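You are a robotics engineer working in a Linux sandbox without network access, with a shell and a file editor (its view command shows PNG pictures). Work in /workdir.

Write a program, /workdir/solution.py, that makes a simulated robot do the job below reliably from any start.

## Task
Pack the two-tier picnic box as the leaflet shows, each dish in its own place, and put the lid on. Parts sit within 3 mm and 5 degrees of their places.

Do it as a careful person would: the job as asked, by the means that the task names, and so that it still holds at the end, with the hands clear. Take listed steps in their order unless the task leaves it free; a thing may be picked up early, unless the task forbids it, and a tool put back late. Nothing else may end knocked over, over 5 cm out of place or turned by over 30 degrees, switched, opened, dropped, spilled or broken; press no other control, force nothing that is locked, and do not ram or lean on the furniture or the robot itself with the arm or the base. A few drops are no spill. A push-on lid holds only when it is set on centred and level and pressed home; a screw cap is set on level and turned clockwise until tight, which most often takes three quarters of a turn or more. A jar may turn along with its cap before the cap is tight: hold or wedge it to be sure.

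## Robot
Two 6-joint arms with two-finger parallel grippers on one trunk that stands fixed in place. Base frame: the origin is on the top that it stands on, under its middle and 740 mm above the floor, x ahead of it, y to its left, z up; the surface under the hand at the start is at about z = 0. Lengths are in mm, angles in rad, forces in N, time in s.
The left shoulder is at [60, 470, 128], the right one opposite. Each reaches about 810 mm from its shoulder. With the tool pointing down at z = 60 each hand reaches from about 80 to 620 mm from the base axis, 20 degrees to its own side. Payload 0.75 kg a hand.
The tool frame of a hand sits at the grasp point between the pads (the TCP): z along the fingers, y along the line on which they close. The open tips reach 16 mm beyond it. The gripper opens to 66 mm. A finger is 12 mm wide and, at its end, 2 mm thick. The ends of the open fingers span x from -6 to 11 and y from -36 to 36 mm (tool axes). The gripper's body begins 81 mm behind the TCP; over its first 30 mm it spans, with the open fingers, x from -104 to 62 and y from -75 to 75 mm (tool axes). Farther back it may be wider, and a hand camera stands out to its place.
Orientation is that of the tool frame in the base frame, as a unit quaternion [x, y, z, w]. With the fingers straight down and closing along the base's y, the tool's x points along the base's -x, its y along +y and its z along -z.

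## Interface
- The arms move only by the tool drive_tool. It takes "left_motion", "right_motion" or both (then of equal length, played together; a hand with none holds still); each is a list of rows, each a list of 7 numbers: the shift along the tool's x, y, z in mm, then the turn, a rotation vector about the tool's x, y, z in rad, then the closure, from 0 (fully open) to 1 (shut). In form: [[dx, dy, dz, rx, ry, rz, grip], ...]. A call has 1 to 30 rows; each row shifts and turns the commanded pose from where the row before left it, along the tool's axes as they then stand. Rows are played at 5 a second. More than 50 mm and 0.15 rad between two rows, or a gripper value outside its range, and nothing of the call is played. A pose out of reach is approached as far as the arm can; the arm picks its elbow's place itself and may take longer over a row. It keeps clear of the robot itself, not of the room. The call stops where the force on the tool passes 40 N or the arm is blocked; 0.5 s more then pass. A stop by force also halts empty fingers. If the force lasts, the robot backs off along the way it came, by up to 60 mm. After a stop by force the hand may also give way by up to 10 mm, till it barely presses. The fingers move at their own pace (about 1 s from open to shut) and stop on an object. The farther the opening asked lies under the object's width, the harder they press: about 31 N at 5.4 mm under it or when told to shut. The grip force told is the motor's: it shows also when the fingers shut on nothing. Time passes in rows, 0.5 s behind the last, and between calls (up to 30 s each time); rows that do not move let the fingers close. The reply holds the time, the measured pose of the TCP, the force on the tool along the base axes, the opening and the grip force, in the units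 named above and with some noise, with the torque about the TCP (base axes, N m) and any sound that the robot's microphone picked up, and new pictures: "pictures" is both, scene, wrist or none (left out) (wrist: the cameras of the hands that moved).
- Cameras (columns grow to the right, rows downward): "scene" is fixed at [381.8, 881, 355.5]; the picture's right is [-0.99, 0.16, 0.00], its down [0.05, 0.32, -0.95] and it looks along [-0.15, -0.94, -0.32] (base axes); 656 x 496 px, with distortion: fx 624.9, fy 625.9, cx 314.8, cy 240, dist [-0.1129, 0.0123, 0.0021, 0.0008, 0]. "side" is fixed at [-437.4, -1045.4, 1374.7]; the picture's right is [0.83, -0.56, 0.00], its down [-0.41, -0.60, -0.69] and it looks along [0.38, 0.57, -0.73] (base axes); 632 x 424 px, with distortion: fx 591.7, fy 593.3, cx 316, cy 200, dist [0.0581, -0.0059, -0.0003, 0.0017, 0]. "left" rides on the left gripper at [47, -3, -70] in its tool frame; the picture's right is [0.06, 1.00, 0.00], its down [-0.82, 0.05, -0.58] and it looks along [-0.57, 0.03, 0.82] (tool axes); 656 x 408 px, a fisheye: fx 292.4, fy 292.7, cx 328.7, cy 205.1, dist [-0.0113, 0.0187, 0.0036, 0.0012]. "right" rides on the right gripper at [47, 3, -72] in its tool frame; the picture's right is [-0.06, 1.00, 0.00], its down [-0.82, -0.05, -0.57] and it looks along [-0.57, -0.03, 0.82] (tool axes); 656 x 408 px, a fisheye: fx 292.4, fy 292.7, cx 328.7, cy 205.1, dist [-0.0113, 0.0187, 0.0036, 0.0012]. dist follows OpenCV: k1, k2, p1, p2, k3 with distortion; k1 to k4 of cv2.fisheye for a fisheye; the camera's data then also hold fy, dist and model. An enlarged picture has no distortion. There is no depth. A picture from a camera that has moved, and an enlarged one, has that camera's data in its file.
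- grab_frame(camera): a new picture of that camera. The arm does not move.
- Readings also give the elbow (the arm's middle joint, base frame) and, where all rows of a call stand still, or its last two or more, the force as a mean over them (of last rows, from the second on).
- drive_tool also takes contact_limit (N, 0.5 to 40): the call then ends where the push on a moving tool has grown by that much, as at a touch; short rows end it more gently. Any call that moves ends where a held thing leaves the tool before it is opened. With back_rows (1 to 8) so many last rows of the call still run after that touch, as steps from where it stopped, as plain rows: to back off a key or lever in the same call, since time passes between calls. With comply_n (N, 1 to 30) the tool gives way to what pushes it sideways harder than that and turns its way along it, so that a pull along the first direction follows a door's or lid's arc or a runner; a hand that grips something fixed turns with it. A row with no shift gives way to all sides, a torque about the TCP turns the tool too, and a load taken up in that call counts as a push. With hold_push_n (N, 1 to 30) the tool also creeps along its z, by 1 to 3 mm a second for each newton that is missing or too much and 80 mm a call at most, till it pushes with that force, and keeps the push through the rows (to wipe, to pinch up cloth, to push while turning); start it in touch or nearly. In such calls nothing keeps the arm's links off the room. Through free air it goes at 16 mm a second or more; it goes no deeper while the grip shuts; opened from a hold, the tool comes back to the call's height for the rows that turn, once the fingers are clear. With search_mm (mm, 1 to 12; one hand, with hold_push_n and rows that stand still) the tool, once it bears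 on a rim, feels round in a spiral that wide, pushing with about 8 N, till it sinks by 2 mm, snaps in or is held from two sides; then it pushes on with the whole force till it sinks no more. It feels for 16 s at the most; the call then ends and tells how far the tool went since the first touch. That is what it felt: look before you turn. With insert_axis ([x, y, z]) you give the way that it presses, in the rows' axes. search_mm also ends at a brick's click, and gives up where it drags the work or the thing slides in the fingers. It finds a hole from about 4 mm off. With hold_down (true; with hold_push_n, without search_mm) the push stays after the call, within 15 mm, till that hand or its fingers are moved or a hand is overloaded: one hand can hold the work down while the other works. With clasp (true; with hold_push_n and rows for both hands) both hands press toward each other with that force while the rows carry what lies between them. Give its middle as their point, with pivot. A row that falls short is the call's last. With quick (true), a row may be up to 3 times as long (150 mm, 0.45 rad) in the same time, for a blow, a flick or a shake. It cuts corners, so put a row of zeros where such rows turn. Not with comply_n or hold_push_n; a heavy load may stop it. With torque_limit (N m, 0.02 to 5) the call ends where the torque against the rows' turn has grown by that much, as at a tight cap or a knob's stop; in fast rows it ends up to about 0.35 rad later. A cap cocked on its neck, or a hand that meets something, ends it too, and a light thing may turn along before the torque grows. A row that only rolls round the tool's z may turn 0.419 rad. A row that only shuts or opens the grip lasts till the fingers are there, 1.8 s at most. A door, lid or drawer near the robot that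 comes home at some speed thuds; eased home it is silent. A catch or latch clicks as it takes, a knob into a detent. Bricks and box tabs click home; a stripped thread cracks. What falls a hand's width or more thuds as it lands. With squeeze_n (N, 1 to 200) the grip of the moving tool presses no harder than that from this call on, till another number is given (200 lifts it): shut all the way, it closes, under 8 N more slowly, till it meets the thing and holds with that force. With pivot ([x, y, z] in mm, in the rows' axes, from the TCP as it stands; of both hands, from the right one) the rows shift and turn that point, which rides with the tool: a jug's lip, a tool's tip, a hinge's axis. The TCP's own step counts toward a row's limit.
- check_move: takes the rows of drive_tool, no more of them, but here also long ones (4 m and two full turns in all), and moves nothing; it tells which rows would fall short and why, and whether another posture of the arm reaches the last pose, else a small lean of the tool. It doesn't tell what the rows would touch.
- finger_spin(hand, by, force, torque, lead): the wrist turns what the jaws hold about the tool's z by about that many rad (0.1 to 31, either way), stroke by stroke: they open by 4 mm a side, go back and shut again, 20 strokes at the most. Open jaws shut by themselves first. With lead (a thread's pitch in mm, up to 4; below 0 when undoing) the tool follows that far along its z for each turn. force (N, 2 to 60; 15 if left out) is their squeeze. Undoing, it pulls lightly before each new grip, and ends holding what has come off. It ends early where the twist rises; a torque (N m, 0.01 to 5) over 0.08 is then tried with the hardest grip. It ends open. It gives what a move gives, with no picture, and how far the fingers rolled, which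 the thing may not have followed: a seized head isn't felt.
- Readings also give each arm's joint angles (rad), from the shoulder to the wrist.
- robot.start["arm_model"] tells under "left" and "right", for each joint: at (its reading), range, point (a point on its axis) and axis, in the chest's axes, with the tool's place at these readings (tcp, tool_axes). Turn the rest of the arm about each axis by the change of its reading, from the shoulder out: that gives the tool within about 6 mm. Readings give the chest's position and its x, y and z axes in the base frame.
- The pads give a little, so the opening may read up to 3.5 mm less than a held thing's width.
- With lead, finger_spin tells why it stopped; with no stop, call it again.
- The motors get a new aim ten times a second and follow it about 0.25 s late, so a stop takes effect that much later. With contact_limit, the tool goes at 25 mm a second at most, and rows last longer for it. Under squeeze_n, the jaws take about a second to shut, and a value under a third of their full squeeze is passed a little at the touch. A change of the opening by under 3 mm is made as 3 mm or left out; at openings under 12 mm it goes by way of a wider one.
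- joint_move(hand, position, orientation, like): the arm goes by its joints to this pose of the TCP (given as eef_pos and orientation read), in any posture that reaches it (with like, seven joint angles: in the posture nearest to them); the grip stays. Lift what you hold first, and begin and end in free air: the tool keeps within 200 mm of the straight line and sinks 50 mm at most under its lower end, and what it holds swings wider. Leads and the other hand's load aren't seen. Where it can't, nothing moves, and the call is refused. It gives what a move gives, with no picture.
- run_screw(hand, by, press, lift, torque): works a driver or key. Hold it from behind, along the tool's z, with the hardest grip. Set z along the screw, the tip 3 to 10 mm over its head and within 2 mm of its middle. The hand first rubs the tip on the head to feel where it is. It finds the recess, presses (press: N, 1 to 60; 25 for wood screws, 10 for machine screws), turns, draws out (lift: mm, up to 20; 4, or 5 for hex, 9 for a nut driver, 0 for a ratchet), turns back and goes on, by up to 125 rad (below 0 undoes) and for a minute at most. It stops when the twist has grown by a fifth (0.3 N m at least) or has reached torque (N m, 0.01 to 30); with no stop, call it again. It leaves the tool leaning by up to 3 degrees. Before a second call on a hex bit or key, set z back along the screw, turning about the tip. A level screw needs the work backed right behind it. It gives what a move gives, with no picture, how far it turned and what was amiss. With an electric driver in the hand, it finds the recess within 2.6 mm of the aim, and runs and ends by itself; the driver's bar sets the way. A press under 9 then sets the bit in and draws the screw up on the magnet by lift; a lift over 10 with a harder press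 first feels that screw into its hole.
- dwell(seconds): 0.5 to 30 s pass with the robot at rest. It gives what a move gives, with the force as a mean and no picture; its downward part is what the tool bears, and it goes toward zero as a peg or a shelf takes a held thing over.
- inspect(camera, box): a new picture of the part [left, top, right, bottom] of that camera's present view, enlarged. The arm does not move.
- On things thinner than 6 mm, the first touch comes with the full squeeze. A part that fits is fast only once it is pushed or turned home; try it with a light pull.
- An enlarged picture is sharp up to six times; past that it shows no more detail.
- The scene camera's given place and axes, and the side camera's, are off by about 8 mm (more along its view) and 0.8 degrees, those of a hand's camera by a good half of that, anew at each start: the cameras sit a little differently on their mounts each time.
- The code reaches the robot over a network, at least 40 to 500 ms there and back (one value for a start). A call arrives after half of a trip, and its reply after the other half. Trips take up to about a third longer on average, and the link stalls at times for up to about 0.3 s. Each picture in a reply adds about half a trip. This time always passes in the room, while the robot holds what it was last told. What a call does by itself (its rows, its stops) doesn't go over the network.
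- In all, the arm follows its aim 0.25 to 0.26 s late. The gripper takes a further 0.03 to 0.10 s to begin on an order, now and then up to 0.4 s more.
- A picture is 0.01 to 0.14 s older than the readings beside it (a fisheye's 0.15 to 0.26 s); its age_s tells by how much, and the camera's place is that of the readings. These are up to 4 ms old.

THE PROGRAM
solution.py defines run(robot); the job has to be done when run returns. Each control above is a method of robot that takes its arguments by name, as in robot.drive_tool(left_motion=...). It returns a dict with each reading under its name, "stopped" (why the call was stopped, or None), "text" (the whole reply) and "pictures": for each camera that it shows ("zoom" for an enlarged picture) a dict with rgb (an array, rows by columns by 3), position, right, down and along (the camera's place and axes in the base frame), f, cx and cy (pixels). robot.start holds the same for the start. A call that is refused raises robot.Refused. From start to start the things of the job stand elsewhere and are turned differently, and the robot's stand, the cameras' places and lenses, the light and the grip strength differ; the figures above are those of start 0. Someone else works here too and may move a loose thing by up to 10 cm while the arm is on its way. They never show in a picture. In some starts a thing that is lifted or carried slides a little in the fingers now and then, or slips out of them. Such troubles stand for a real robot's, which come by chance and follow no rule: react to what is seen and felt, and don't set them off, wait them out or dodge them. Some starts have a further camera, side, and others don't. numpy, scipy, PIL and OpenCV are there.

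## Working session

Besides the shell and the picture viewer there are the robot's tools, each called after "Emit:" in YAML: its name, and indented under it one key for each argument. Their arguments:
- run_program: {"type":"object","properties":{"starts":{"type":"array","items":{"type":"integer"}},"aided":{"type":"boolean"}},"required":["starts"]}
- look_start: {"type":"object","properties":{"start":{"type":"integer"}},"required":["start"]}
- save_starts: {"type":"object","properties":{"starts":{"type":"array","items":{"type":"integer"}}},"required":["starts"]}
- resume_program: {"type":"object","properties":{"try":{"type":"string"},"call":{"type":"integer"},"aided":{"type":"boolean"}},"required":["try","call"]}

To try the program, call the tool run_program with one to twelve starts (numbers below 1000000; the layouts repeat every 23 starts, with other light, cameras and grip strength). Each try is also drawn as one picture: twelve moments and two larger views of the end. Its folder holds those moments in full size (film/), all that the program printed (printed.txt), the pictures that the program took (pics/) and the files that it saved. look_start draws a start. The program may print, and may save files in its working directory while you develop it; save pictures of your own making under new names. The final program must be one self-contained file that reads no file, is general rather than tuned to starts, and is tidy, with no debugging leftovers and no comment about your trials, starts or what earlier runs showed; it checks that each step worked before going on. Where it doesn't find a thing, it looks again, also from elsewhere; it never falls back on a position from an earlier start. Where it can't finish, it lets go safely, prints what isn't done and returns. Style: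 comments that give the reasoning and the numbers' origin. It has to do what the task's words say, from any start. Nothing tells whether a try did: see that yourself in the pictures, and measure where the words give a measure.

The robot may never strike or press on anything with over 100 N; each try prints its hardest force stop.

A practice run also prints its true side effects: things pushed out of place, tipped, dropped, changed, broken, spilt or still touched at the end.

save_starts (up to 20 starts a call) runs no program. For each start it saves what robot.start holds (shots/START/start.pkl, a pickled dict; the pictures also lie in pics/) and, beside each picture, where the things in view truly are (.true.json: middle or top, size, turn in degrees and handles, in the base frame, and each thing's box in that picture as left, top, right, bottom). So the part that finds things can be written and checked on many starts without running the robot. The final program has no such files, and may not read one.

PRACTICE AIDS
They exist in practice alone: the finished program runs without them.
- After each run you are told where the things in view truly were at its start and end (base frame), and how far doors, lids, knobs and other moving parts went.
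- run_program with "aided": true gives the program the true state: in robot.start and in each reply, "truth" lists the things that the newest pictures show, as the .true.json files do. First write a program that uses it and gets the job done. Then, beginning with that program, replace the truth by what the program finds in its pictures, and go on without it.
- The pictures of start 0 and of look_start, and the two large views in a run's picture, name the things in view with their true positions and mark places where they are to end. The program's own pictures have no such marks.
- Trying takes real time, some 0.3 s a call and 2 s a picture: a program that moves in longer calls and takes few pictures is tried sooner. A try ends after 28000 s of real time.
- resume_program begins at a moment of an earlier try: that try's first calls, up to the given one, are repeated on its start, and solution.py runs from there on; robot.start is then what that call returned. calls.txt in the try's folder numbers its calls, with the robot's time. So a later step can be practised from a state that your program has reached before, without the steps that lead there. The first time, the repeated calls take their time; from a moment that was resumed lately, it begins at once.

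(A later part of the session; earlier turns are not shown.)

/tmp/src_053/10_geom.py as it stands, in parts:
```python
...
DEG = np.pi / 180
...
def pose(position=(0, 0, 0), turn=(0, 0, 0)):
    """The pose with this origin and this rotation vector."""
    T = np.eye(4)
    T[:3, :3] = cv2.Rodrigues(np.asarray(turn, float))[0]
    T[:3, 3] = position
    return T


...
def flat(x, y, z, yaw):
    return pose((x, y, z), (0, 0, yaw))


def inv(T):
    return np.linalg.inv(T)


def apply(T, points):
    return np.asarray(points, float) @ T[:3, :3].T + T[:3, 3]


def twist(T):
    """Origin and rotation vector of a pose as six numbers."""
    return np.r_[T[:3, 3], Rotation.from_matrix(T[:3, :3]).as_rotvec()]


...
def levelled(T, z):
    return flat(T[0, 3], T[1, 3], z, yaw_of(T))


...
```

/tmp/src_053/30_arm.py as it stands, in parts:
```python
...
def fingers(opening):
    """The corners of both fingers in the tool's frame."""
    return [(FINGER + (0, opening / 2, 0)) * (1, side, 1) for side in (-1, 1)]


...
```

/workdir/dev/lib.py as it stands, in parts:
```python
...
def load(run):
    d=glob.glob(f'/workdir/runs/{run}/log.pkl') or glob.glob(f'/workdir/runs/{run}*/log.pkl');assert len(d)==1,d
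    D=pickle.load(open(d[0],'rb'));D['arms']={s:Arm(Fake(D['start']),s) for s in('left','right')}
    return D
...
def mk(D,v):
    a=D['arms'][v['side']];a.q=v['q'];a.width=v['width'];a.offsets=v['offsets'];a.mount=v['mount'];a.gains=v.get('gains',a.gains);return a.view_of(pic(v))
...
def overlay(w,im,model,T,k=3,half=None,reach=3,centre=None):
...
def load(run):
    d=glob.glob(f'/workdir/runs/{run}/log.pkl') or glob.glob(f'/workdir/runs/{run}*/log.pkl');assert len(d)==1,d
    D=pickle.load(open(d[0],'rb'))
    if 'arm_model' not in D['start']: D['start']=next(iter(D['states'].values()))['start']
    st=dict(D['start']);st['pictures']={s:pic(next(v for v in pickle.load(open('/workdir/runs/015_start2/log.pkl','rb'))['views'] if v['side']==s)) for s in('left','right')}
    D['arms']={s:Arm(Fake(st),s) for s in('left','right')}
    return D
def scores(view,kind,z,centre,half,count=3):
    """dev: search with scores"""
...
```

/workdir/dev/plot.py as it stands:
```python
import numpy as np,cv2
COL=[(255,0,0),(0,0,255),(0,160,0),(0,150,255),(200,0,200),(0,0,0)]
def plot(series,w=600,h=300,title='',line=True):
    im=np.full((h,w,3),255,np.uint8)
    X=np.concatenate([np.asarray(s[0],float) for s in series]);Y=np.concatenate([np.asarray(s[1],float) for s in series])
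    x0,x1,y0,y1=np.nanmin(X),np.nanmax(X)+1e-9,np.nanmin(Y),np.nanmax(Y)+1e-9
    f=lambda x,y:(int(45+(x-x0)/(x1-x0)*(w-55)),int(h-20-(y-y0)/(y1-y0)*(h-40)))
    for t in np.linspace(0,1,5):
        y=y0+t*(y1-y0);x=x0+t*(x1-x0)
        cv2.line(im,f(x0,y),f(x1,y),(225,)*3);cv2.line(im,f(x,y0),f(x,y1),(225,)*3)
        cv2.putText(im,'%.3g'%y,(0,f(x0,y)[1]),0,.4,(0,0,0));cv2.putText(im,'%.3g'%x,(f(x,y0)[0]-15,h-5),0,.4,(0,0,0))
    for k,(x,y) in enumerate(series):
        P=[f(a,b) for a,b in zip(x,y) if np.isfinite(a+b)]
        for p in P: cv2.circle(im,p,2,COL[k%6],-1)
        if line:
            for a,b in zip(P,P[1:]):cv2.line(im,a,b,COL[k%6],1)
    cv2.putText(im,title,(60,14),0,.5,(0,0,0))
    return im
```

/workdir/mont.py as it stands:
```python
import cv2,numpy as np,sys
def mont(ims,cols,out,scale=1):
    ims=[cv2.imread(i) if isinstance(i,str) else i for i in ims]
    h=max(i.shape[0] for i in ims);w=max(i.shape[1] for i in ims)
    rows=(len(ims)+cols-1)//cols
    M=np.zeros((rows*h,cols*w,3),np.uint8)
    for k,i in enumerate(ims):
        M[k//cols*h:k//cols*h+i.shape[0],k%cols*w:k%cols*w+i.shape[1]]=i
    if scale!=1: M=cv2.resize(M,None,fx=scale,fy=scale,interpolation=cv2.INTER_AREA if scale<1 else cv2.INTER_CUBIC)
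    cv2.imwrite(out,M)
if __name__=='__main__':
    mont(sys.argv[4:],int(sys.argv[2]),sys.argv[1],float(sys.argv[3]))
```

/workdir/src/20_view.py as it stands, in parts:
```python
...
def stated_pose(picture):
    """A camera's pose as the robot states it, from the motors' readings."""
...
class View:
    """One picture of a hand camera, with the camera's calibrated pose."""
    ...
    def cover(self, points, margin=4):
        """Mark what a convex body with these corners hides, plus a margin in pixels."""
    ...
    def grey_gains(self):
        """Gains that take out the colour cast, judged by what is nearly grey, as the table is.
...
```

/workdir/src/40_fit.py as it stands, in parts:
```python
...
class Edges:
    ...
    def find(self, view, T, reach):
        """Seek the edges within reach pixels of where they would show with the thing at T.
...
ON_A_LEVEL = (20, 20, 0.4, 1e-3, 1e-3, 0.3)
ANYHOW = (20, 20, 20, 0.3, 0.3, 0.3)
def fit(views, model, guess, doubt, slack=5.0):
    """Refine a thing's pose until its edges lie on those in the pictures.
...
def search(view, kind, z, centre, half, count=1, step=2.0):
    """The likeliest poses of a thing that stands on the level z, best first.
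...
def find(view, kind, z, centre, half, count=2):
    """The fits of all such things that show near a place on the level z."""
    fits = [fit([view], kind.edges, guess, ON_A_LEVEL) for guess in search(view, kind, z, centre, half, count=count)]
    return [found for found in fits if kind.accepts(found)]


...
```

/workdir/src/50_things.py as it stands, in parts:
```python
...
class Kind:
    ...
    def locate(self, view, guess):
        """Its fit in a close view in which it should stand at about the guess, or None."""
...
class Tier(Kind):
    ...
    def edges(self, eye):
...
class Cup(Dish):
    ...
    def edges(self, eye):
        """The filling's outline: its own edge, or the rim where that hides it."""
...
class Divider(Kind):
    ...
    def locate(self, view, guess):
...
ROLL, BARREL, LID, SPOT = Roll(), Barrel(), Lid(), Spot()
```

View /workdir/runs/053_start115/film.png

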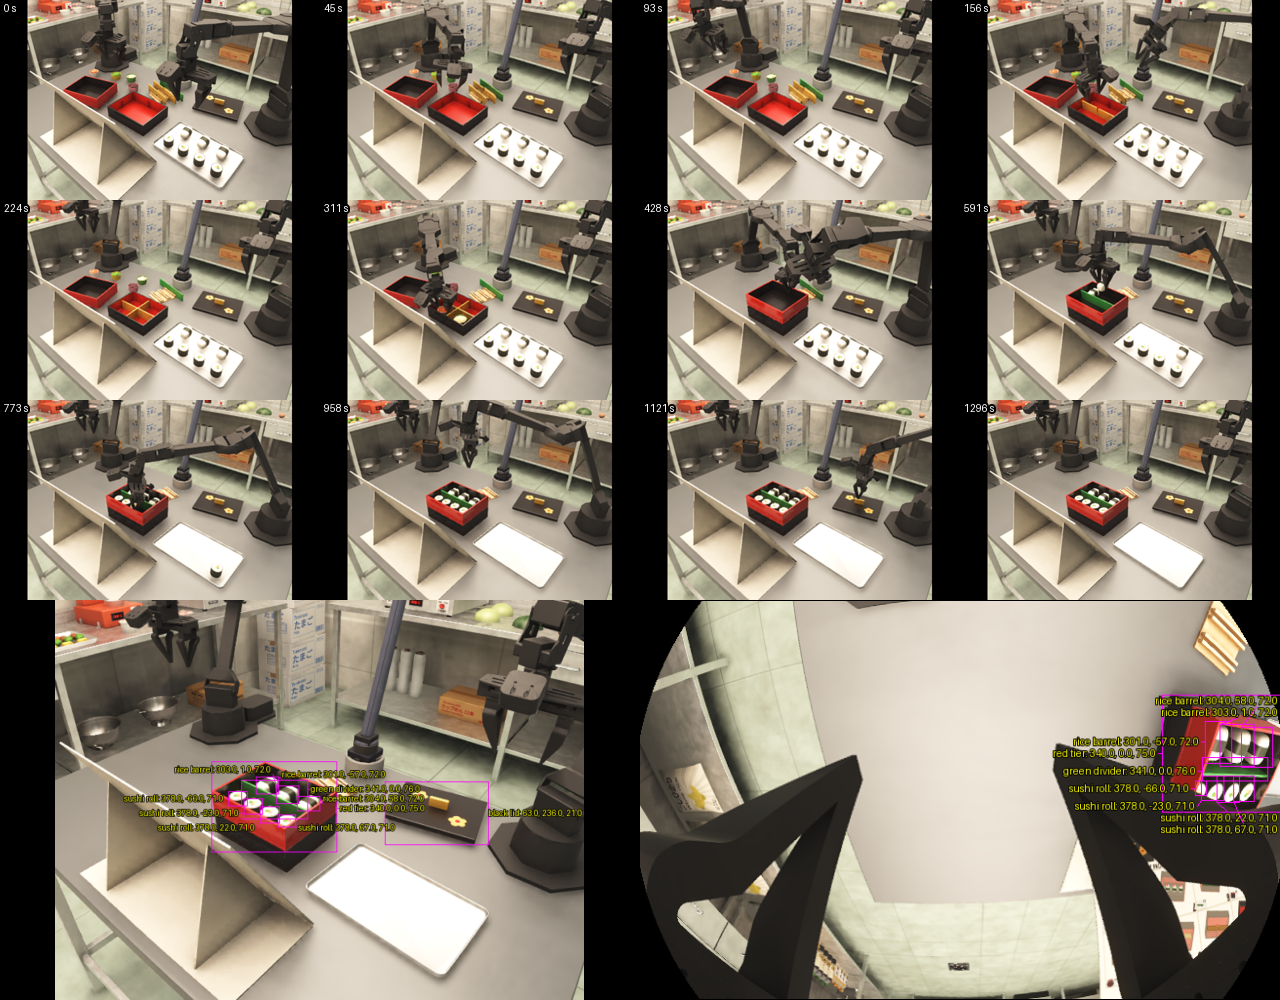

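View /workdir/runs/053_start115/pics/754_left.png

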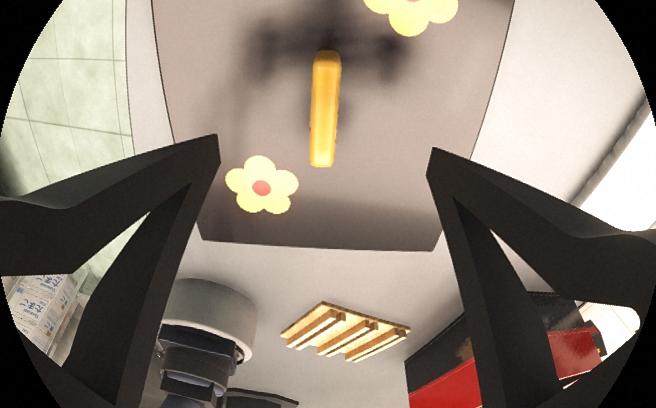

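View /workdir/runs/053_start115/pics/751_left.png

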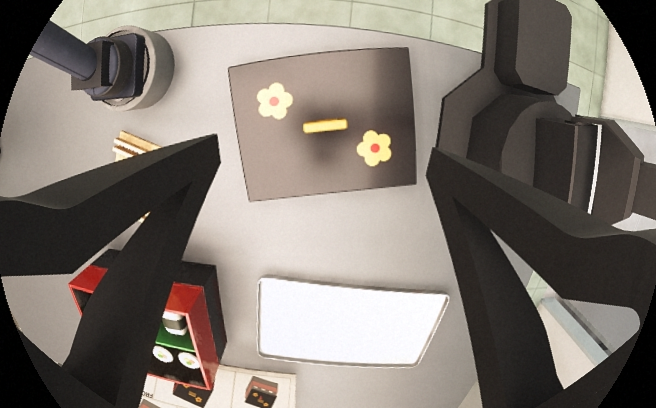

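```bash
cd /workdir && cat runs/053_start115/pics/754_left.json; echo; cat dev/rec.py; cat dev/e15.py; cat build.sh; cat dev/lib.py | head -80; grep -n '#D$' src/*.py | cut -c1-200
```

```text
{"position": [51.7, 287.9, 152.0], "right": [0.9386, 0.3409, -0.0531], "down": [0.2992, -0.7276, 0.6173], "along": [0.1717, -0.5953, -0.785], "f": 292.4, "cx": 328.7, "cy": 205.1, "fy": 292.7, "dist": [-0.0113, 0.0187, 0.0036, 0.0012], "model": "fisheye", "age_s": 0.207}


import pickle, time, os, traceback
np.set_printoptions(suppress=True,linewidth=220,precision=1,legacy='1.25')
class Rec:
    """dev: logs calls"""
    def __init__(s,robot):
        s._r=robot;s.start=robot.start;s.Refused=robot.Refused;s.log=[];s.n=0
        s.note(robot.start);ROBOT[:]=[s]
    def note(s,r):
        s.last_truth=r.get('truth') or getattr(s,'last_truth',None)
    def __getattr__(s,name):
        def f(**k):
            r=getattr(s._r,name)(**k);s.n+=1;s.note(r)
            s.log.append((s.n,name,k,{a:b for a,b in r.items() if a not in('pictures','arm_model')}))
            return r
        return f
VIEWS=[];TAG=[''];ROBOT=[];NOTES=[]
def note(*a):
    line=f"[{ROBOT[0].n},v{len(VIEWS)-1}] "+' '.join(str(x) for x in a);NOTES.append(line)
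    with open('notes.txt','a') as f: f.write(line+'\n')
def off(A,B):
    t=twist(inv(A)@B);return np.r_[t[:3],t[3:]/DEG].round(1)
def true_pose(P,kind,T):
    best=None
    for t in ROBOT[0].last_truth or []:
        if t['name']==kind.name or(kind is LID and 'lid' in t['name']):
            G=P.first_box@inv(flat(340,0,0,-np.pi/2))@flat(*t['centre'][:2],t['centre'][2]-t['size'][2]/2 if kind is not BARREL else t['centre'][2]-15.5,(t['yaw']+(90 if kind is BARREL else 0))*DEG)
            if best is None or apart(G,T)<apart(best[0],T): best=(G,t)
    return best
def against_truth(P,kind,T):
    b=true_pose(P,kind,T)
    if b is None: return T[:3,3].round(0)
    return 'err'+str(np.r_[T[:3,3]-b[0][:3,3],0 if kind.is_round else wrap(yaw_of(T)-yaw_of(b[0]),np.pi)/DEG].round(1))+(f" tilt {b[1].get('tilt')}" if b[1].get('tilt') else '')
_view_of=Arm.view_of
def _logged_view_of(arm,picture):
    view=_view_of(arm,picture)
    if not hasattr(arm,'last_view'): return view
    p=dict(picture);p['rgb']=cv2.imencode('.png',p['rgb'])[1]
    view.index=len(VIEWS)
    VIEWS.append(dict(tag=TAG[0],side=arm.side,picture=p,pose=view.pose,q=view.q,stated=view.stated,tool=view.tool,width=arm.width,call=arm.robot.n,truth=arm.robot.last_truth,offsets=arm.offsets,mount=arm.mount,gains=arm.gains,held=arm.held,box=PACKER[0].box if PACKER else None))
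    return view
Arm.view_of=_logged_view_of
PACKER=[];STATES={};BLANK=None
def snap(arm,tag,box=None):
    TAG[0]=tag
    return arm.view_of(arm.robot.grab_frame(camera=arm.side)['pictures'][arm.side] if box is None else arm.robot.inspect(camera=arm.side,box=[int(b) for b in box])['pictures']['zoom'])
def zoom(arm,tag,point,half):
    v=snap(arm,tag+'/wide');u=v.pixels(point);u=np.clip(u,half,[655-half,407-half])
    return snap(arm,tag,[u[0]-half,u[1]-half,u[0]+half,u[1]+half])
ALLK={k.name:k for k in(BLACK,RED,LONG_GOLD,SHORT_GOLD,GREEN,POTATO,CARROT,BLACK_BEAN,GREEN_BEAN,ROLL,BARREL,LID)}
def save_state(P,label):
    enc=lambda L:[(k.name,T) for k,T in L]
    STATES[label]=dict(n=ROBOT[0].n,start={**P.start0,'pictures':{s:{**P.start0['pictures'][s],'rgb':BLANK} for s in('left','right')}},arms={a.side:{k:v for k,v in a.__dict__.items() if k in('offsets','mount','gains','closure','held','direction','drift','command')} for a in(P.left,P.right)},
        packer={k:v for k,v in P.__dict__.items() if isinstance(v,(np.ndarray,float,int))},tier=P.tier.name,packed=enc(P.packed),loose=enc(P.loose),to_pack=[k.name for k in P.to_pack])
    STATES[label]=pickle.loads(pickle.dumps(STATES[label]));note('STATE',label,ROBOT[0].n)
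def load_state(robot,run,label):
    S=pickle.load(open(f'/workdir/runs/{run}/log.pkl','rb'))['states'][label];now=robot.start
    S['start'].setdefault('pictures',{s:dict(next(v['picture'] for v in pickle.load(open(f'/workdir/runs/{run}/log.pkl','rb'))['views'] if v['side']==s)) for s in('left','right')})
    for p in S['start']['pictures'].values(): p['rgb']=np.zeros((408,656,3),np.uint8)
    robot.start=S['start'];P=Packer(robot);P.start0=S['start'];robot.n=S['n']
    for a in(P.left,P.right):
        a.__dict__.update(S['arms'][a.side]);a.take_in(now);a.look()
    P.__dict__.update(S['packer']);P.tier=ALLK[S['tier']];P.packed=[(ALLK[k],T) for k,T in S['packed']];P.loose=[(ALLK[k],T) for k,T in S['loose']]
    A=pickle.load(open(f'/workdir/runs/{run}/log.pkl','rb'))['states'];P.stock=[(ALLK[k],T) for k,T in A.get('ready',S)['loose']];STATES['ready']=A.get('ready',S)
    P.to_pack=[ALLK[k] for k in S['to_pack']];PACKER[:]=[P];STATES['from']=S;return P
def new_packer(robot):
    P=Packer(robot);P.start0=robot.start;PACKER[:]=[P];return P
def dump(robot,**more):
    st={k:v for k,v in robot.start.items() if k!='pictures'}
    pickle.dump(dict(views=VIEWS,log=robot.log,start=st,states=STATES,**more),open('log.pkl','wb'))
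real_run=run
def run(robot):
    robot=Rec(robot)
    try: body(robot)
    except Exception: note(traceback.format_exc());print(traceback.format_exc()[-600:])
    finally: dump(robot)
def body(robot): real_run(robot)
#!/bin/sh
cd /workdir
cat src/[1-9]*.py "$@" > solution.py && python3 -m py_compile solution.py && wc -l solution.py
import sys,glob,pickle
sys.path.insert(0,'/workdir');sys.path.insert(0,'/workdir/dev')
for f in sorted(glob.glob('/workdir/src/[1-9]*.py')): exec(compile(open(f).read(),f,'exec'))
from mont import mont
from plot import plot
np.set_printoptions(suppress=True,linewidth=220,precision=2)
class Fake:
    def __init__(s,start): s.start=start
def load(run):
    d=glob.glob(f'/workdir/runs/{run}/log.pkl') or glob.glob(f'/workdir/runs/{run}*/log.pkl');assert len(d)==1,d
    D=pickle.load(open(d[0],'rb'));D['arms']={s:Arm(Fake(D['start']),s) for s in('left','right')}
    return D
def pic(v):
    p=dict(v['picture']);p['rgb']=cv2.imdecode(p['rgb'],1);return p
def bgr(v): return pic(v)['rgb'][...,::-1].copy()
def mk(D,v):
    a=D['arms'][v['side']];a.q=v['q'];a.width=v['width'];a.offsets=v['offsets'];a.mount=v['mount'];a.gains=v.get('gains',a.gains);return a.view_of(pic(v))
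def tagged(D,tag): return [v for v in D['views'] if v['tag']==tag]
def dots(im,uv,col=(255,0,0),k=1,r=1):
    for u in np.reshape(uv,(-1,2)):
        if abs(u).max()<3000: cv2.circle(im,tuple(((u+.5)*k-.5).round().astype(int).tolist()),r,col,-1)
    return im

def dataset():
    for s in(0,1,2,3,5,6,7,9,10,11):
        D=load(f'014_start{s}');D['s']=s
        for v in tagged(D,'cal'): l=[u for u in D['views'] if u['side']==v['side']][-1];v['offsets']=l['offsets'];v['mount']=l['mount']
        for v in tagged(D,'survey')[1::3]: D['arms'][v['side']].gains=mk(D,v).grey_gains()
        w=mk(D,tagged(D,'cal')[0]);T=fit([w],BLACK.edges,flat(340,0,0,-np.pi/2),ON_A_LEVEL,15).pose
        D['off']=T@inv(flat(340,0,0,-np.pi/2));D['tier']=T
        yield D
def true_poses(D,truth,name=None):
    for t in truth:
        if name is None or name in t['name']:
            yield t['name'],D['off']@flat(*t['centre'][:2],t['foot_top_z'][0],(t['yaw']+(90 if 'barrel' in t['name'] else 0))*DEG)
def overlay(w,im,model,T,k=3,half=None,reach=3,centre=None):
    im=cv2.resize(im,None,fx=k,fy=k,interpolation=cv2.INTER_CUBIC);U=[]
    for e in model(apply(inv(T),w.pose[:3,3])):
        f,n,iv,ok=e.find(w,T,reach);u=w.pixels(apply(T,e.points));good=ok&(np.abs(((f-u)*n).sum(1))<1)
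        dots(im,u[good],(0,255,0),k);dots(im,u[~good&iv],(255,0,0),k);dots(im,f[ok&~good],(0,255,255),k);U.append(u)
    if half:
        c=(np.vstack(U).mean(0) if centre is None else np.array(centre))*k;im=cv2.getRectSubPix(im,tuple(int(2*h*k) for h in np.broadcast_to(half,2)),tuple(map(float,c)))
    return im

class _R:
    def rays(self, pixels):
        """The directions, in the base frame, in which these pixels look."""
        xy = (np.asarray(pixels, float) - self.centre) / self.focal
        depth = np.ones(xy.shape[:-1])
        if self.fisheye is not None:
            bent = np.linalg.norm(xy, axis=-1) + 1e-9
            theta = bent
            for _ in range(6):
                theta = bent / self._bend(theta)
            depth = bent / np.tan(theta)
        return unit(np.concatenate([xy, depth[..., None]], -1)) @ self.pose[:3, :3].T

    def on_level(self, pixels, z):
        """The points at height z that show at these pixels."""
        d = self.rays(pixels)
        return self.pose[:3, 3] + d * ((z - self.pose[2, 3]) / d[..., 2])[..., None]

View.rays=_R.rays;View.on_level=_R.on_level
def note(*a): print(*a)
def off(A,B):
    t=twist(inv(A)@B);return np.r_[t[:3],t[3:]/DEG].round(1)
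def load(run):
    d=glob.glob(f'/workdir/runs/{run}/log.pkl') or glob.glob(f'/workdir/runs/{run}*/log.pkl');assert len(d)==1,d
    D=pickle.load(open(d[0],'rb'))
    if 'arm_model' not in D['start']: D['start']=next(iter(D['states'].values()))['start']
    st=dict(D['start']);st['pictures']={s:pic(next(v for v in pickle.load(open('/workdir/runs/015_start2/log.pkl','rb'))['views'] if v['side']==s)) for s in('left','right')}
    D['arms']={s:Arm(Fake(st),s) for s in('left','right')}
    return D
def scores(view,kind,z,centre,half,count=3):
    """dev: search with scores"""
    got=[];orig=kind.pattern
    def pat(mean): r=orig(mean);got.append(np.nan_to_num(r));return r
    kind.pattern=pat;K=kind.least_score;kind.least_score=0.01
    try: G=search(view,kind,z,centre,half,count=count)
    finally: del kind.pattern;kind.least_score=K
src/30_arm.py:241:        else: note("      unsettled", np.round(self.miss(goal, points), 1).tolist())  #D
src/50_things.py:375:        note("    notch", [round(notch_shows(S), 1) for S in (T, T @ pose((0, 0, self.top), (0, np.pi, 0)))])  #D
src/70_plan.py:110:                    plans[-1].dbg = (spot[0], round(lean / DEG), depth, np.round(gaps, 1))  #D
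src/80_pack.py:76:                note("calibrated", twist(box)[[0, 1, 5]], len(sightings), round(disagreement.max(), 1))  #D
src/80_pack.py:97:        for kind, T in self.loose: note("  seen", kind.name, against_truth(self, kind, T))  #D
src/80_pack.py:140:        note("    box", found.count, round(found.share, 2), off(self.box, found.pose))  #D
src/80_pack.py:154:        note("    sight", found.count, round(found.share, 2), against_truth(self, kind, found.pose))  #D
src/80_pack.py:164:            note("    box from above", found.count, round(found.share, 2), off(self.box, self.tier.like(found.pose, self.box)))  #D
src/80_pack.py:233:            note("  plan", kind.name, arm.side[0].upper(), round(plan.cost, 1), plan.dbg, round(yaw_of(plan.start) / DEG), round(yaw_of(plan.goal) / DEG))  #D
src/80_pack.py:254:        note("    at grasp", np.round(arm.miss(grasp), 2))  #D
src/80_pack.py:258:        note("    width", arm.width, arm.reply[arm.side + "_gripper_force"])  #D
src/80_pack.py:321:        note("    drag", arm.side, spot.round(), way.round(), [np.round(o[0], 1) for o in options])  #D
src/80_pack.py:335:                note("      press", depth, (arm.tool - pressing)[:3, 3])  #D
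src/80_pack.py:339:            note("      dragged", (arm.tool - shift(*way[:2]) @ pressing)[:3, 3])  #D
src/80_pack.py:356:        note("    in hand", found.count, round(found.share, 2), off(arm.tool @ arm.held, found.pose), against_truth(self, kind, found.pose))  #D
src/80_pack.py:367:        note("    touch", off(self.box @ place, arm.tool @ arm.held))  #D
src/80_pack.py:370:        note("    down", off(self.box @ place, arm.tool @ arm.held))  #D
src/80_pack.py:387:        note("    tilt", found.count, round(found.share, 2), off(T, found.pose), against_truth(self, BARREL, found.pose))  #D
src/80_pack.py:414:            note("    ends", arm.width, np.round(arm.miss(tools[0]), 1))  #D
src/80_pack.py:446:                    note("    fallen?", found.count, round(found.share, 2), apply(found.pose, (0, 0, 19)).round(), round(found.pose[2, 2], 1))  #D
src/80_pack.py:467:        note("    options", [(a.side, round(p.cost, 1)) for a, p in options])  #D
src/80_pack.py:479:            note("    offered", found.count, round(found.share, 2), off(offered, found.pose))  #D
src/80_pack.py:551:        note("    watch", found.count, round(found.share, 2), "vs guess", off(guess, found.pose), "in box", off(self.box, found.pose), against_truth(self, kind, found.pose))  #D
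src/80_pack.py:581:            note("    down", off(self.box @ place, arm.tool @ arm.held), arm.reply[arm.side + "_wrist_force"])  #D
src/80_pack.py:592:            note("    shifted", found.count, round(found.share, 2), (found.pose - self.first_box)[:3, 3], (goal - arm.tool @ arm.held)[:3, 3])  #D
src/80_pack.py:613:            note("    down", off(goal, arm.tool @ arm.held), arm.reply[arm.side + "_wrist_force"])  #D
src/80_pack.py:635:        note("    seen", found.count, round(found.share, 2), off(self.box @ place, found.pose), against_truth(self, kind, found.pose))  #D
src/80_pack.py:666:                note("  result", off(self.box @ place, kind.like(where, self.box @ place)))  #D
src/80_pack.py:675:                note("  TROUBLE", trouble)  #D
src/80_pack.py:685:        TAG[0] = kind.name  #D
src/80_pack.py:697:        save_state(self, f"{kind.name} {self.to_pack.count(kind)}")  #D
src/80_pack.py:714:        TAG[0] = "check"  #D
src/80_pack.py:721:        save_state(self, f"checked {len(self.to_pack)}")  #D
src/90_run.py:13:    packer.start0 = robot.start; PACKER[:] = [packer]  #D
src/90_run.py:17:        save_state(packer, "ready")  #D
```

```bash
cd /workdir && cat > dev/t83.py <<'E'
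from lib import *
import json
def vw(path,gains=None):
    p=json.load(open(path+'.json'));p['rgb']=cv2.imread(path+'.png')[...,::-1].copy()
    T=stated_pose(p);w=View(p,T,np.ones(3) if gains is None else gains)
    cam=np.eye(4);cam[:3,:3]=np.array([[.06,1,0],[-.82,.05,-.58],[-.57,.03,.82]]).T;cam[:3,3]=47,-3,-70
    tool=T@inv(cam)
    for f in fingers(66): w.cover(apply(tool,f),7)
    return w,p['rgb']
d='runs/053_start115/pics/'
g=vw(d+'751_left')[0].grey_gains();print(g)
for n in ('754','737','719'):
    w,im=vw(d+n+'_left',g)
    G=max((fit([w],LID.edges,flat(63+a,236+b,0,-79*DEG),ANYHOW,slack=15) for a in(-15,0,15) for b in(-15,0,15)),key=lambda f:f.count)
    print(n,G.count,G.share,twist(G.pose))
    L=levelled(G.pose,0);w.pose=L@inv(G.pose)@w.pose
    f=fit([w],LID.edges,L,ON_A_LEVEL);print(' level',f.count,f.share, 'search',len(search(w,LID,0,L[:2,3],20)),LID.locate(w,L) is not None)
    print(scores(w,LID,0,L[:2,3],20))
    for e in LID.edges(apply(inv(L),w.pose[:3,3])):
        _,_,iv,ok=e.find(w,L,3);print('  ',len(e.points),iv.sum(),ok.sum())
    if n=='754': cv2.imwrite('v/a.png',overlay(w,im[...,::-1].copy(),LID.edges,L,2))
E
python3 dev/t83.py
```

```text
[0.94 1.   1.07]
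754 98 0.7596899224806202 [ 56.04 249.39   9.7   -0.02   0.06  -1.28]
 level 97 0.751937984496124 search 0 False
[(0.04, array([[  0.1 ,   0.99,   0.  ,  66.04],
       [ -0.99,   0.1 ,   0.  , 245.39],
       [  0.  ,   0.  ,   1.  ,   0.  ],
       [  0.  ,   0.  ,   0.  ,   1.  ]]))]
   49 18 18
   49 20 20
   39 0 0
   39 32 31
   35 15 9
   16 2 0
   35 26 11
   16 16 16
737 96 0.7559055118110236 [ 55.99 249.15   9.8   -0.02   0.06  -1.28]
 level 95 0.7480314960629921 search 0 False
[(0.01, array([[  0.1 ,   0.99,   0.  ,  59.99],
       [ -0.99,   0.1 ,   0.  , 241.15],
       [  0.  ,   0.  ,   1.  ,   0.  ],
       [  0.  ,   0.  ,   0.  ,   1.  ]]))]
   49 18 18
   49 20 20
   39 0 0
   39 31 31
   35 15 9
   16 1 0
   35 26 8
   16 16 16
719 101 0.8145161290322581 [ 55.77 249.14   9.74  -0.02   0.06  -1.28]
 level 98 0.784 search 0 False
[(0.01, array([[  0.1 ,   0.99,   0.  ,  59.77],
       [ -0.99,   0.1 ,   0.  , 241.14],
       [  0.  ,   0.  ,   1.  ,   0.  ],
       [  0.  ,   0.  ,   0.  ,   1.  ]]))]
   49 18 18
   49 20 20
   39 0 0
   39 31 31
   35 15 9
   16 0 0
   35 24 9
   16 16 16
```

View /workdir/v/a.png

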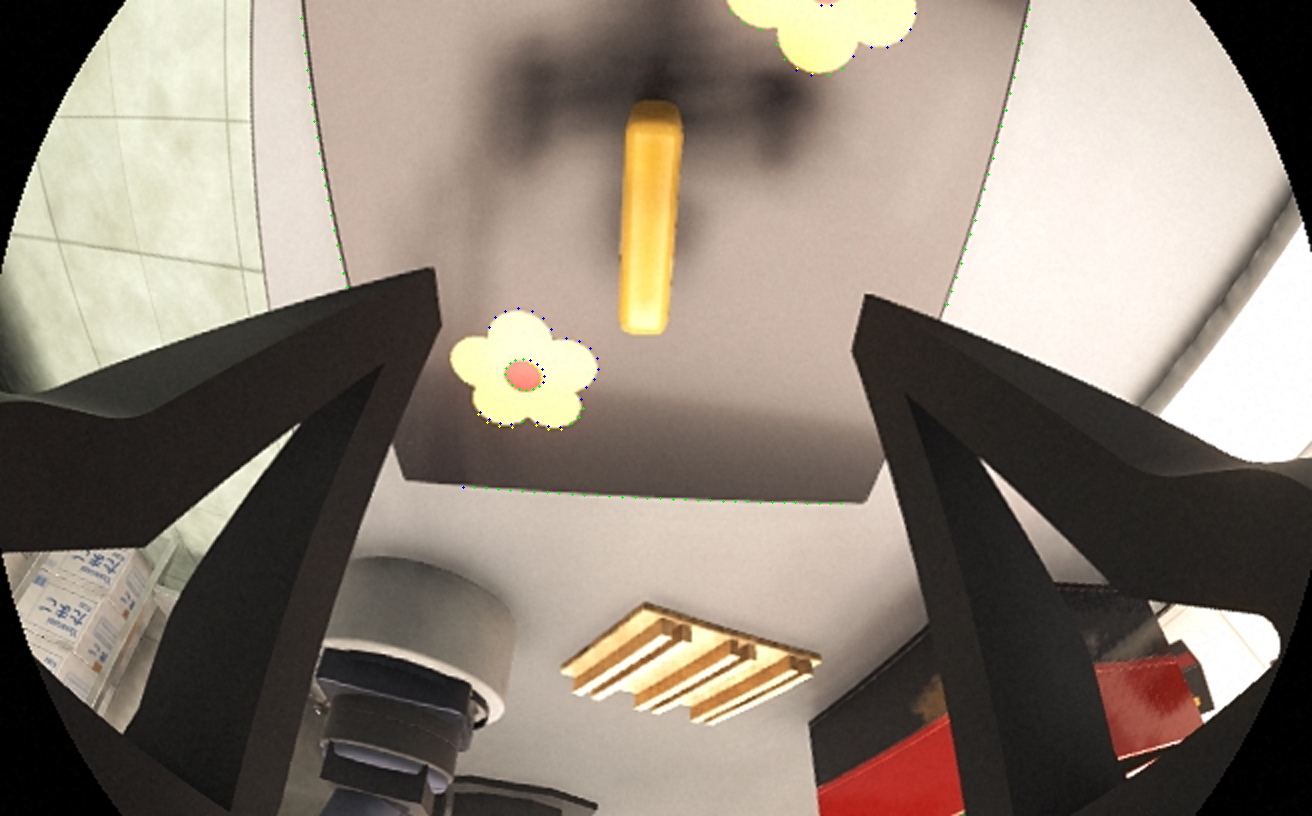

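```bash
cd /workdir && cat mont.py; cat > dev/t84.py <<'E'
import sys,glob,os,json,re,numpy as np,cv2
sys.path.insert(0,'/workdir')
ims=[]
for run in sys.argv[1:]:
    P=sorted(glob.glob(f'runs/{run}/pics/*.json'),key=lambda f:int(os.path.basename(f).split('_')[0]))
    J=[json.load(open(f)) for f in P]
    # look_into_box views: camera ~245 mm from box centre at 65 deg dip
    def into(j):
        if j.get('model')!='fisheye': return False
        p=np.array(j['position']);d=np.hypot(p[0]-340,p[1]);return 70<d<175 and 255<p[2]<345 and p[0]<330
    for i in range(25,len(P)-3):
        if into(J[i]) and into(J[i+1]) and not into(J[i-1]) and ('left' in P[i])!=('left' in P[i+1]):
            print(run,os.path.basename(P[i-1]),J[i-1]['position'])
            im=cv2.resize(cv2.imread(P[i-1][:-4]+'png'),(656,408));cv2.putText(im,run+' '+os.path.basename(P[i-1]),(60,20),0,.6,(255,0,255),2);ims.append(im)
while len(ims)%2: ims.append(0*ims[0])
ims=ims[:8]
cv2.imwrite('v/a.png',np.vstack([np.hstack(ims[i:i+2]) for i in range(0,len(ims),2)]))
E
python3 dev/t84.py 053_start113 053_start118 053_start123 053_start115
```

```text
import cv2,numpy as np,sys
def mont(ims,cols,out,scale=1):
    ims=[cv2.imread(i) if isinstance(i,str) else i for i in ims]
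    h=max(i.shape[0] for i in ims);w=max(i.shape[1] for i in ims)
    rows=(len(ims)+cols-1)//cols
    M=np.zeros((rows*h,cols*w,3),np.uint8)
    for k,i in enumerate(ims):
        M[k//cols*h:k//cols*h+i.shape[0],k%cols*w:k%cols*w+i.shape[1]]=i
    if scale!=1: M=cv2.resize(M,None,fx=scale,fy=scale,interpolation=cv2.INTER_AREA if scale<1 else cv2.INTER_CUBIC)
    cv2.imwrite(out,M)
if __name__=='__main__':
    mont(sys.argv[4:],int(sys.argv[2]),sys.argv[1],float(sys.argv[3]))
053_start113 434_left.json [387.0, 298.6, 137.7]
053_start118 470_left.json [366.1, 349.6, 146.4]
053_start123 230_right.json [140.4, -343.8, 152.5]
053_start115 150_right.json [108.1, -286.6, 136.0]
053_start115 595_left.json [51.9, 289.2, 151.2]
053_start115 612_left.json [50.4, 287.1, 152.1]
053_start115 630_left.json [51.1, 288.2, 151.8]
053_start115 648_left.json [51.3, 287.6, 152.2]
053_start115 666_left.json [50.5, 287.2, 151.0]
053_start115 684_left.json [52.4, 286.6, 151.6]
053_start115 701_left.json [52.2, 288.1, 152.4]
053_start115 719_left.json [52.1, 286.6, 151.6]
053_start115 737_left.json [52.6, 287.3, 151.8]
```

View /workdir/v/a.png

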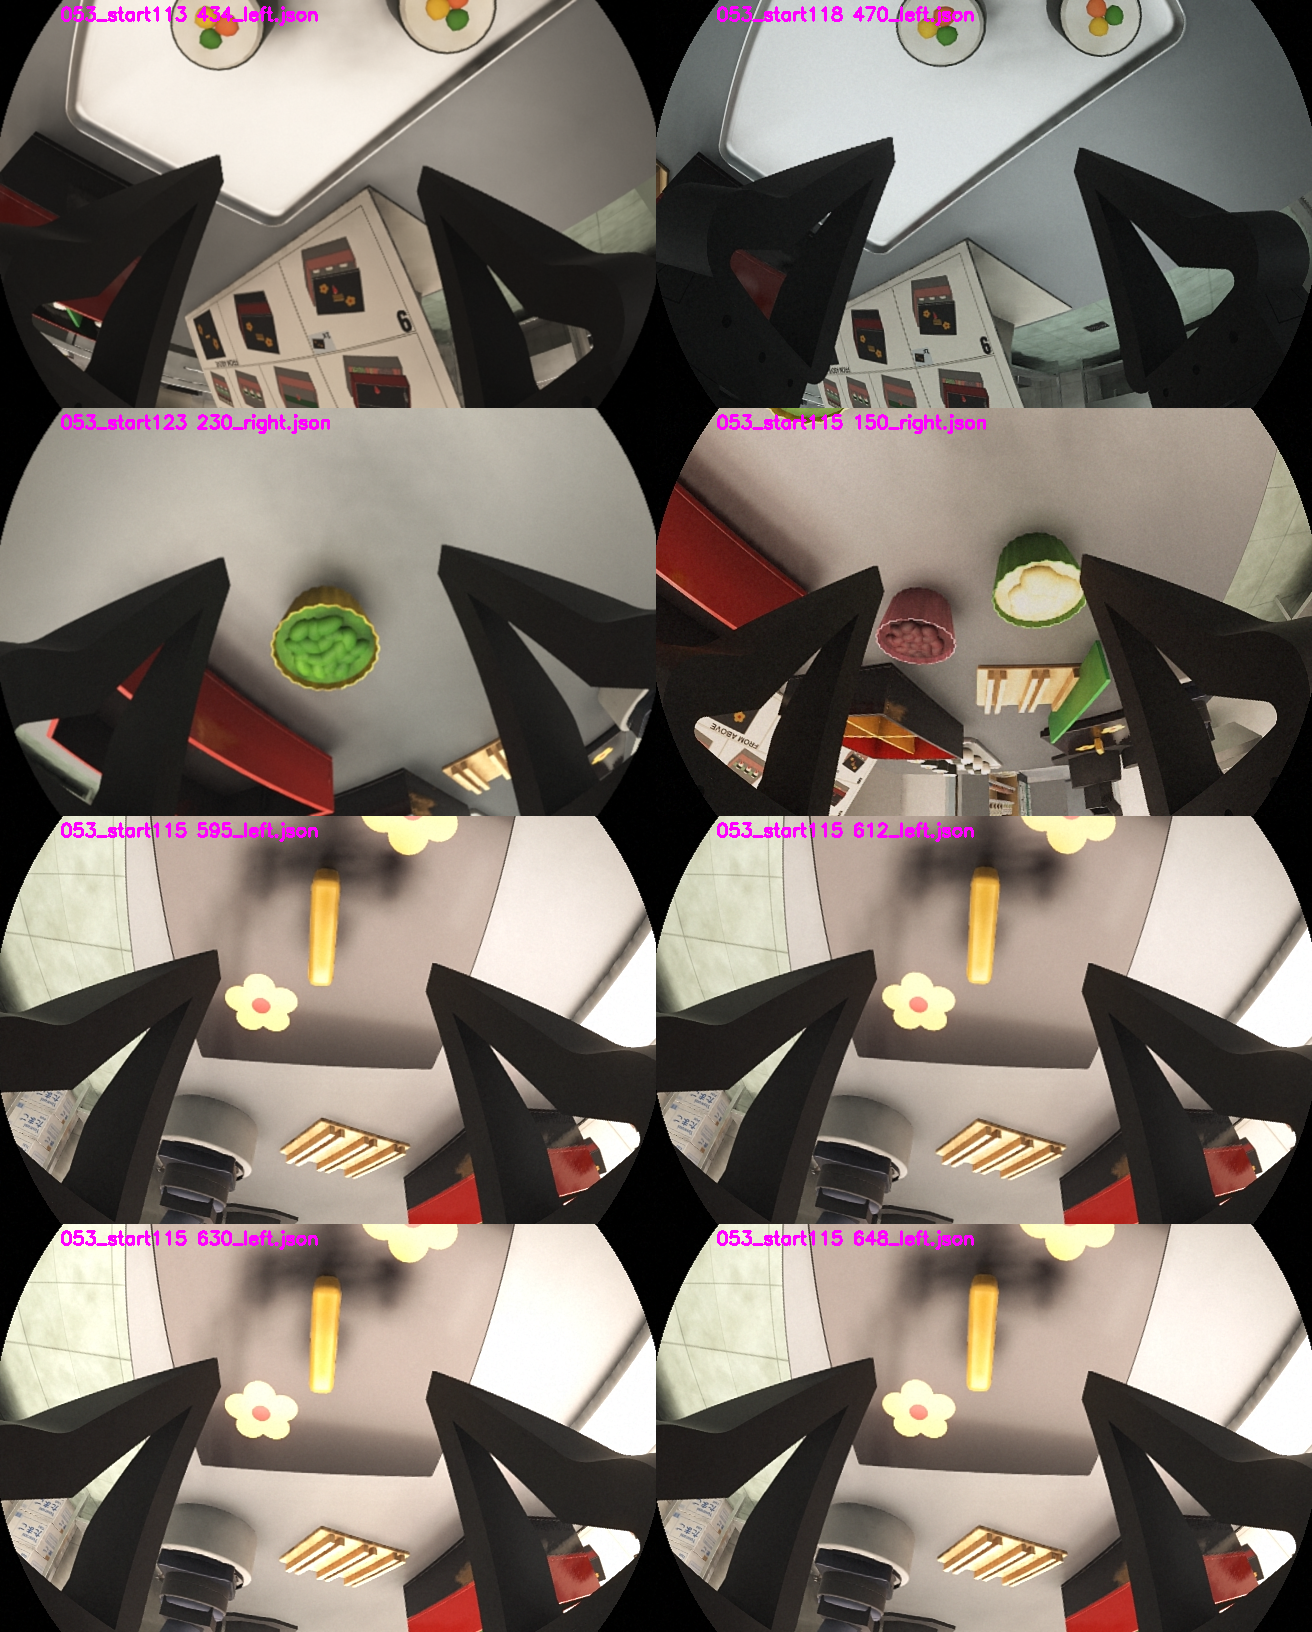

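```bash
cd /workdir && cat > dev/t85.py <<'E'
from lib import *
import json,sys
def vw(path,gains=None):
    p=json.load(open(path+'.json'));p['rgb']=cv2.imread(path+'.png')[...,::-1].copy()
    T=stated_pose(p);w=View(p,T,np.ones(3) if gains is None else gains)
    cam=np.eye(4);cam[:3,:3]=np.array([[.06,1,0],[-.82,.05,-.58],[-.57,.03,.82]]).T;cam[:3,3]=47,-3,-70
    for f in fingers(66): w.cover(apply(T@inv(cam),f),7)
    return w
def both(r,g,b): return r+g-b
CUES=[(yellowness,15),(brightness,15),(both,25),(both,18)]
def model(cue,step):
    def m(eye):
        E=LID.edges(eye)
        for e in E:
            if e.cue is yellowness: e.cue,e.step=cue,step
        return E
    return m
d='runs/053_start115/pics/';g=vw(d+'751_left').grey_gains()
for n in ('754','737','719'):
    w=vw(d+n+'_left',g);G=fit([w],LID.edges,flat(56,249,9,-1.28),ANYHOW,slack=15);L=levelled(G.pose,0);w.pose=L@inv(G.pose)@w.pose
    print(n,[round(fit([w],model(*c),L,ON_A_LEVEL).share,2) for c in CUES])
for run in sorted(glob.glob('runs/05[01]_start*')):
    try: D=load(run[5:])
    except Exception as e: print(run,e);continue
    V=[v for v in D['views'] if v['tag']=='lid']
    out=[]
    for v in V:
        t=[t for t in v['truth'] or [] if 'lid' in t['name']]
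        if not t: continue
        t=t[0];w=mk(D,v);T=flat(*t['centre'][:2],t['centre'][2]-21,t['yaw']*DEG)
        F=[fit([w],model(*c),T,ON_A_LEVEL if T[2,3]<2 else LID.play,slack=8) for c in CUES]
        if F[0].count>30: out.append((v['side'][0],w.fisheye is None,[round(f.share,2) for f in F],round(max(np.linalg.norm((f.pose-F[0].pose)[:3,3]) for f in F),2)))
    print(run[5:],*[f"{s}{'z' if z else ''} {sh} {dd}" for s,z,sh,dd in out[:1]+out[2:3]+out[-1:]],sep=' | ')
E
python3 dev/t85.py
```

```text
754 [np.float64(0.75), np.float64(0.98), np.float64(0.98), np.float64(0.98)]
737 [np.float64(0.75), np.float64(0.99), np.float64(0.98), np.float64(0.98)]
719 [np.float64(0.78), np.float64(1.0), np.float64(1.0), np.float64(1.0)]
050_start100 | l [np.float64(0.99), np.float64(0.98), np.float64(0.99), np.float64(0.99)] 0.05 | rz [np.float64(0.84), np.float64(0.84), np.float64(0.84), np.float64(0.84)] 0.01 | rz [np.float64(0.99), np.float64(0.99), np.float64(0.99), np.float64(0.99)] 0.07
050_start89 | l [np.float64(1.0), np.float64(1.0), np.float64(1.0), np.float64(1.0)] 0.01 | rz [np.float64(0.83), np.float64(0.83), np.float64(0.83), np.float64(0.83)] 0.02 | rz [np.float64(1.0), np.float64(1.0), np.float64(1.0), np.float64(1.0)] 0.05
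050_start90 | l [np.float64(0.99), np.float64(0.99), np.float64(0.99), np.float64(0.99)] 0.02 | rz [np.float64(0.87), np.float64(0.87), np.float64(0.87), np.float64(0.87)] 0.03 | rz [np.float64(1.0), np.float64(1.0), np.float64(1.0), np.float64(1.0)] 0.03
050_start91 | l [np.float64(1.0), np.float64(0.99), np.float64(0.99), np.float64(0.99)] 0.01 | rz [np.float64(0.84), np.float64(0.84), np.float64(0.84), np.float64(0.84)] 0.06 | rz [np.float64(1.0), np.float64(1.0), np.float64(1.0), np.float64(1.0)] 0.16
050_start92 | l [np.float64(1.0), np.float64(1.0), np.float64(1.0), np.float64(1.0)] 0.04 | rz [np.float64(0.84), np.float64(0.84), np.float64(0.84), np.float64(0.84)] 0.06 | rz [np.float64(0.99), np.float64(0.99), np.float64(0.99), np.float64(0.99)] 0.1
050_start93 | l [np.float64(0.83), np.float64(0.99), np.float64(0.99), np.float64(0.99)] 0.2 | rz [np.float64(0.86), np.float64(0.86), np.float64(0.86), np.float64(0.86)] 0.27 | rz [np.float64(1.0), np.float64(1.0), np.float64(1.0), np.float64(1.0)] 0.48
050_start94 | l [np.float64(1.0), np.float64(1.0), np.float64(1.0), np.float64(1.0)] 0.01 | rz [np.float64(0.86), np.float64(0.86), np.float64(0.86), np.float64(0.86)] 0.02 | rz [np.float64(0.99), np.float64(0.99), np.float64(0.99), np.float64(0.99)] 0.04
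050_start95 | l [np.float64(0.97), np.float64(1.0), np.float64(1.0), np.float64(1.0)] 0.11 | rz [np.float64(0.59), np.float64(0.58), np.float64(0.58), np.float64(0.58)] 0.18 | rz [np.float64(0.67), np.float64(0.67), np.float64(0.67), np.float64(0.67)] 0.14
050_start96 | l [np.float64(0.99), np.float64(0.99), np.float64(0.99), np.float64(0.99)] 0.02 | rz [np.float64(0.83), np.float64(0.85), np.float64(0.84), np.float64(0.84)] 0.25 | rz [np.float64(1.0), np.float64(1.0), np.float64(1.0), np.float64(1.0)] 0.33
050_start97 | l [np.float64(0.99), np.float64(1.0), np.float64(1.0), np.float64(1.0)] 0.02 | rz [np.float64(0.83), np.float64(0.83), np.float64(0.83), np.float64(0.83)] 0.17 | rz [np.float64(0.99), np.float64(1.0), np.float64(1.0), np.float64(1.0)] 0.46
050_start98 | l [np.float64(1.0), np.float64(1.0), np.float64(1.0), np.float64(1.0)] 0.02 | rz [np.float64(0.83), np.float64(0.83), np.float64(0.83), np.float64(0.83)] 0.01 | rz [np.float64(1.0), np.float64(1.0), np.float64(1.0), np.float64(1.0)] 0.01
050_start99 | l [np.float64(0.99), np.float64(1.0), np.float64(1.0), np.float64(1.0)] 0.08 | rz [np.float64(0.83), np.float64(0.84), np.float64(0.84), np.float64(0.84)] 0.07 | rz [np.float64(1.0), np.float64(1.0), np.float64(1.0), np.float64(1.0)] 0.14
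051_start101 | l [np.float64(0.95), np.float64(1.0), np.float64(1.0), np.float64(1.0)] 0.13 | rz [np.float64(0.83), np.float64(0.83), np.float64(0.83), np.float64(0.83)] 0.2 | rz [np.float64(1.0), np.float64(1.0), np.float64(1.0), np.float64(1.0)] 0.34
051_start102 | l [np.float64(0.88), np.float64(0.99), np.float64(0.99), np.float64(0.99)] 0.21 | rz [np.float64(0.84), np.float64(0.84), np.float64(0.84), np.float64(0.84)] 0.14 | rz [np.float64(0.99), np.float64(0.99), np.float64(0.99), np.float64(0.99)] 0.16
051_start103 | l [np.float64(0.97), np.float64(1.0), np.float64(1.0), np.float64(1.0)] 0.1 | rz [np.float64(0.87), np.float64(0.87), np.float64(0.88), np.float64(0.88)] 0.23 | rz [np.float64(0.99), np.float64(0.99), np.float64(0.99), np.float64(0.99)] 0.25
051_start104 | l [np.float64(0.96), np.float64(1.0), np.float64(1.0), np.float64(1.0)] 0.17 | rz [np.float64(0.84), np.float64(0.84), np.float64(0.84), np.float64(0.84)] 0.01 | rz [np.float64(1.0), np.float64(1.0), np.float64(1.0), np.float64(1.0)] 0.06
051_start105 | l [np.float64(1.0), np.float64(1.0), np.float64(1.0), np.float64(1.0)] 0.0 | rz [np.float64(0.86), np.float64(0.86), np.float64(0.86), np.float64(0.86)] 0.07 | rz [np.float64(1.0), np.float64(1.0), np.float64(1.0), np.float64(1.0)] 0.1
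051_start106 | l [np.float64(1.0), np.float64(0.99), np.float64(0.99), np.float64(0.99)] 0.02 | rz [np.float64(0.84), np.float64(0.84), np.float64(0.84), np.float64(0.84)] 0.06 | rz [np.float64(0.99), np.float64(0.99), np.float64(0.99), np.float64(0.99)] 0.08
051_start107 | l [np.float64(1.0), np.float64(1.0), np.float64(1.0), np.float64(1.0)] 0.07 | rz [np.float64(0.83), np.float64(0.83), np.float64(0.83), np.float64(0.83)] 0.05 | rz [np.float64(1.0), np.float64(1.0), np.float64(1.0), np.float64(1.0)] 0.13
051_start108 | l [np.float64(0.92), np.float64(1.0), np.float64(1.0), np.float64(1.0)] 0.25 | rz [np.float64(0.84), np.float64(0.84), np.float64(0.84), np.float64(0.84)] 0.1 | rz [np.float64(1.0), np.float64(1.0), np.float64(1.0), np.float64(1.0)] 0.17
051_start109 | l [np.float64(0.99), np.float64(0.99), np.float64(0.99), np.float64(0.99)] 0.01 | rz [np.float64(0.83), np.float64(0.83), np.float64(0.83), np.float64(0.83)] 0.05 | rz [np.float64(1.0), np.float64(1.0), np.float64(1.0), np.float64(1.0)] 0.1
051_start110
051_start111 | l [np.float64(1.0), np.float64(1.0), np.float64(1.0), np.float64(1.0)] 0.01 | rz [np.float64(0.83), np.float64(0.83), np.float64(0.83), np.float64(0.83)] 0.07 | rz [np.float64(0.99), np.float64(0.99), np.float64(0.99), np.float64(0.99)] 0.13
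```

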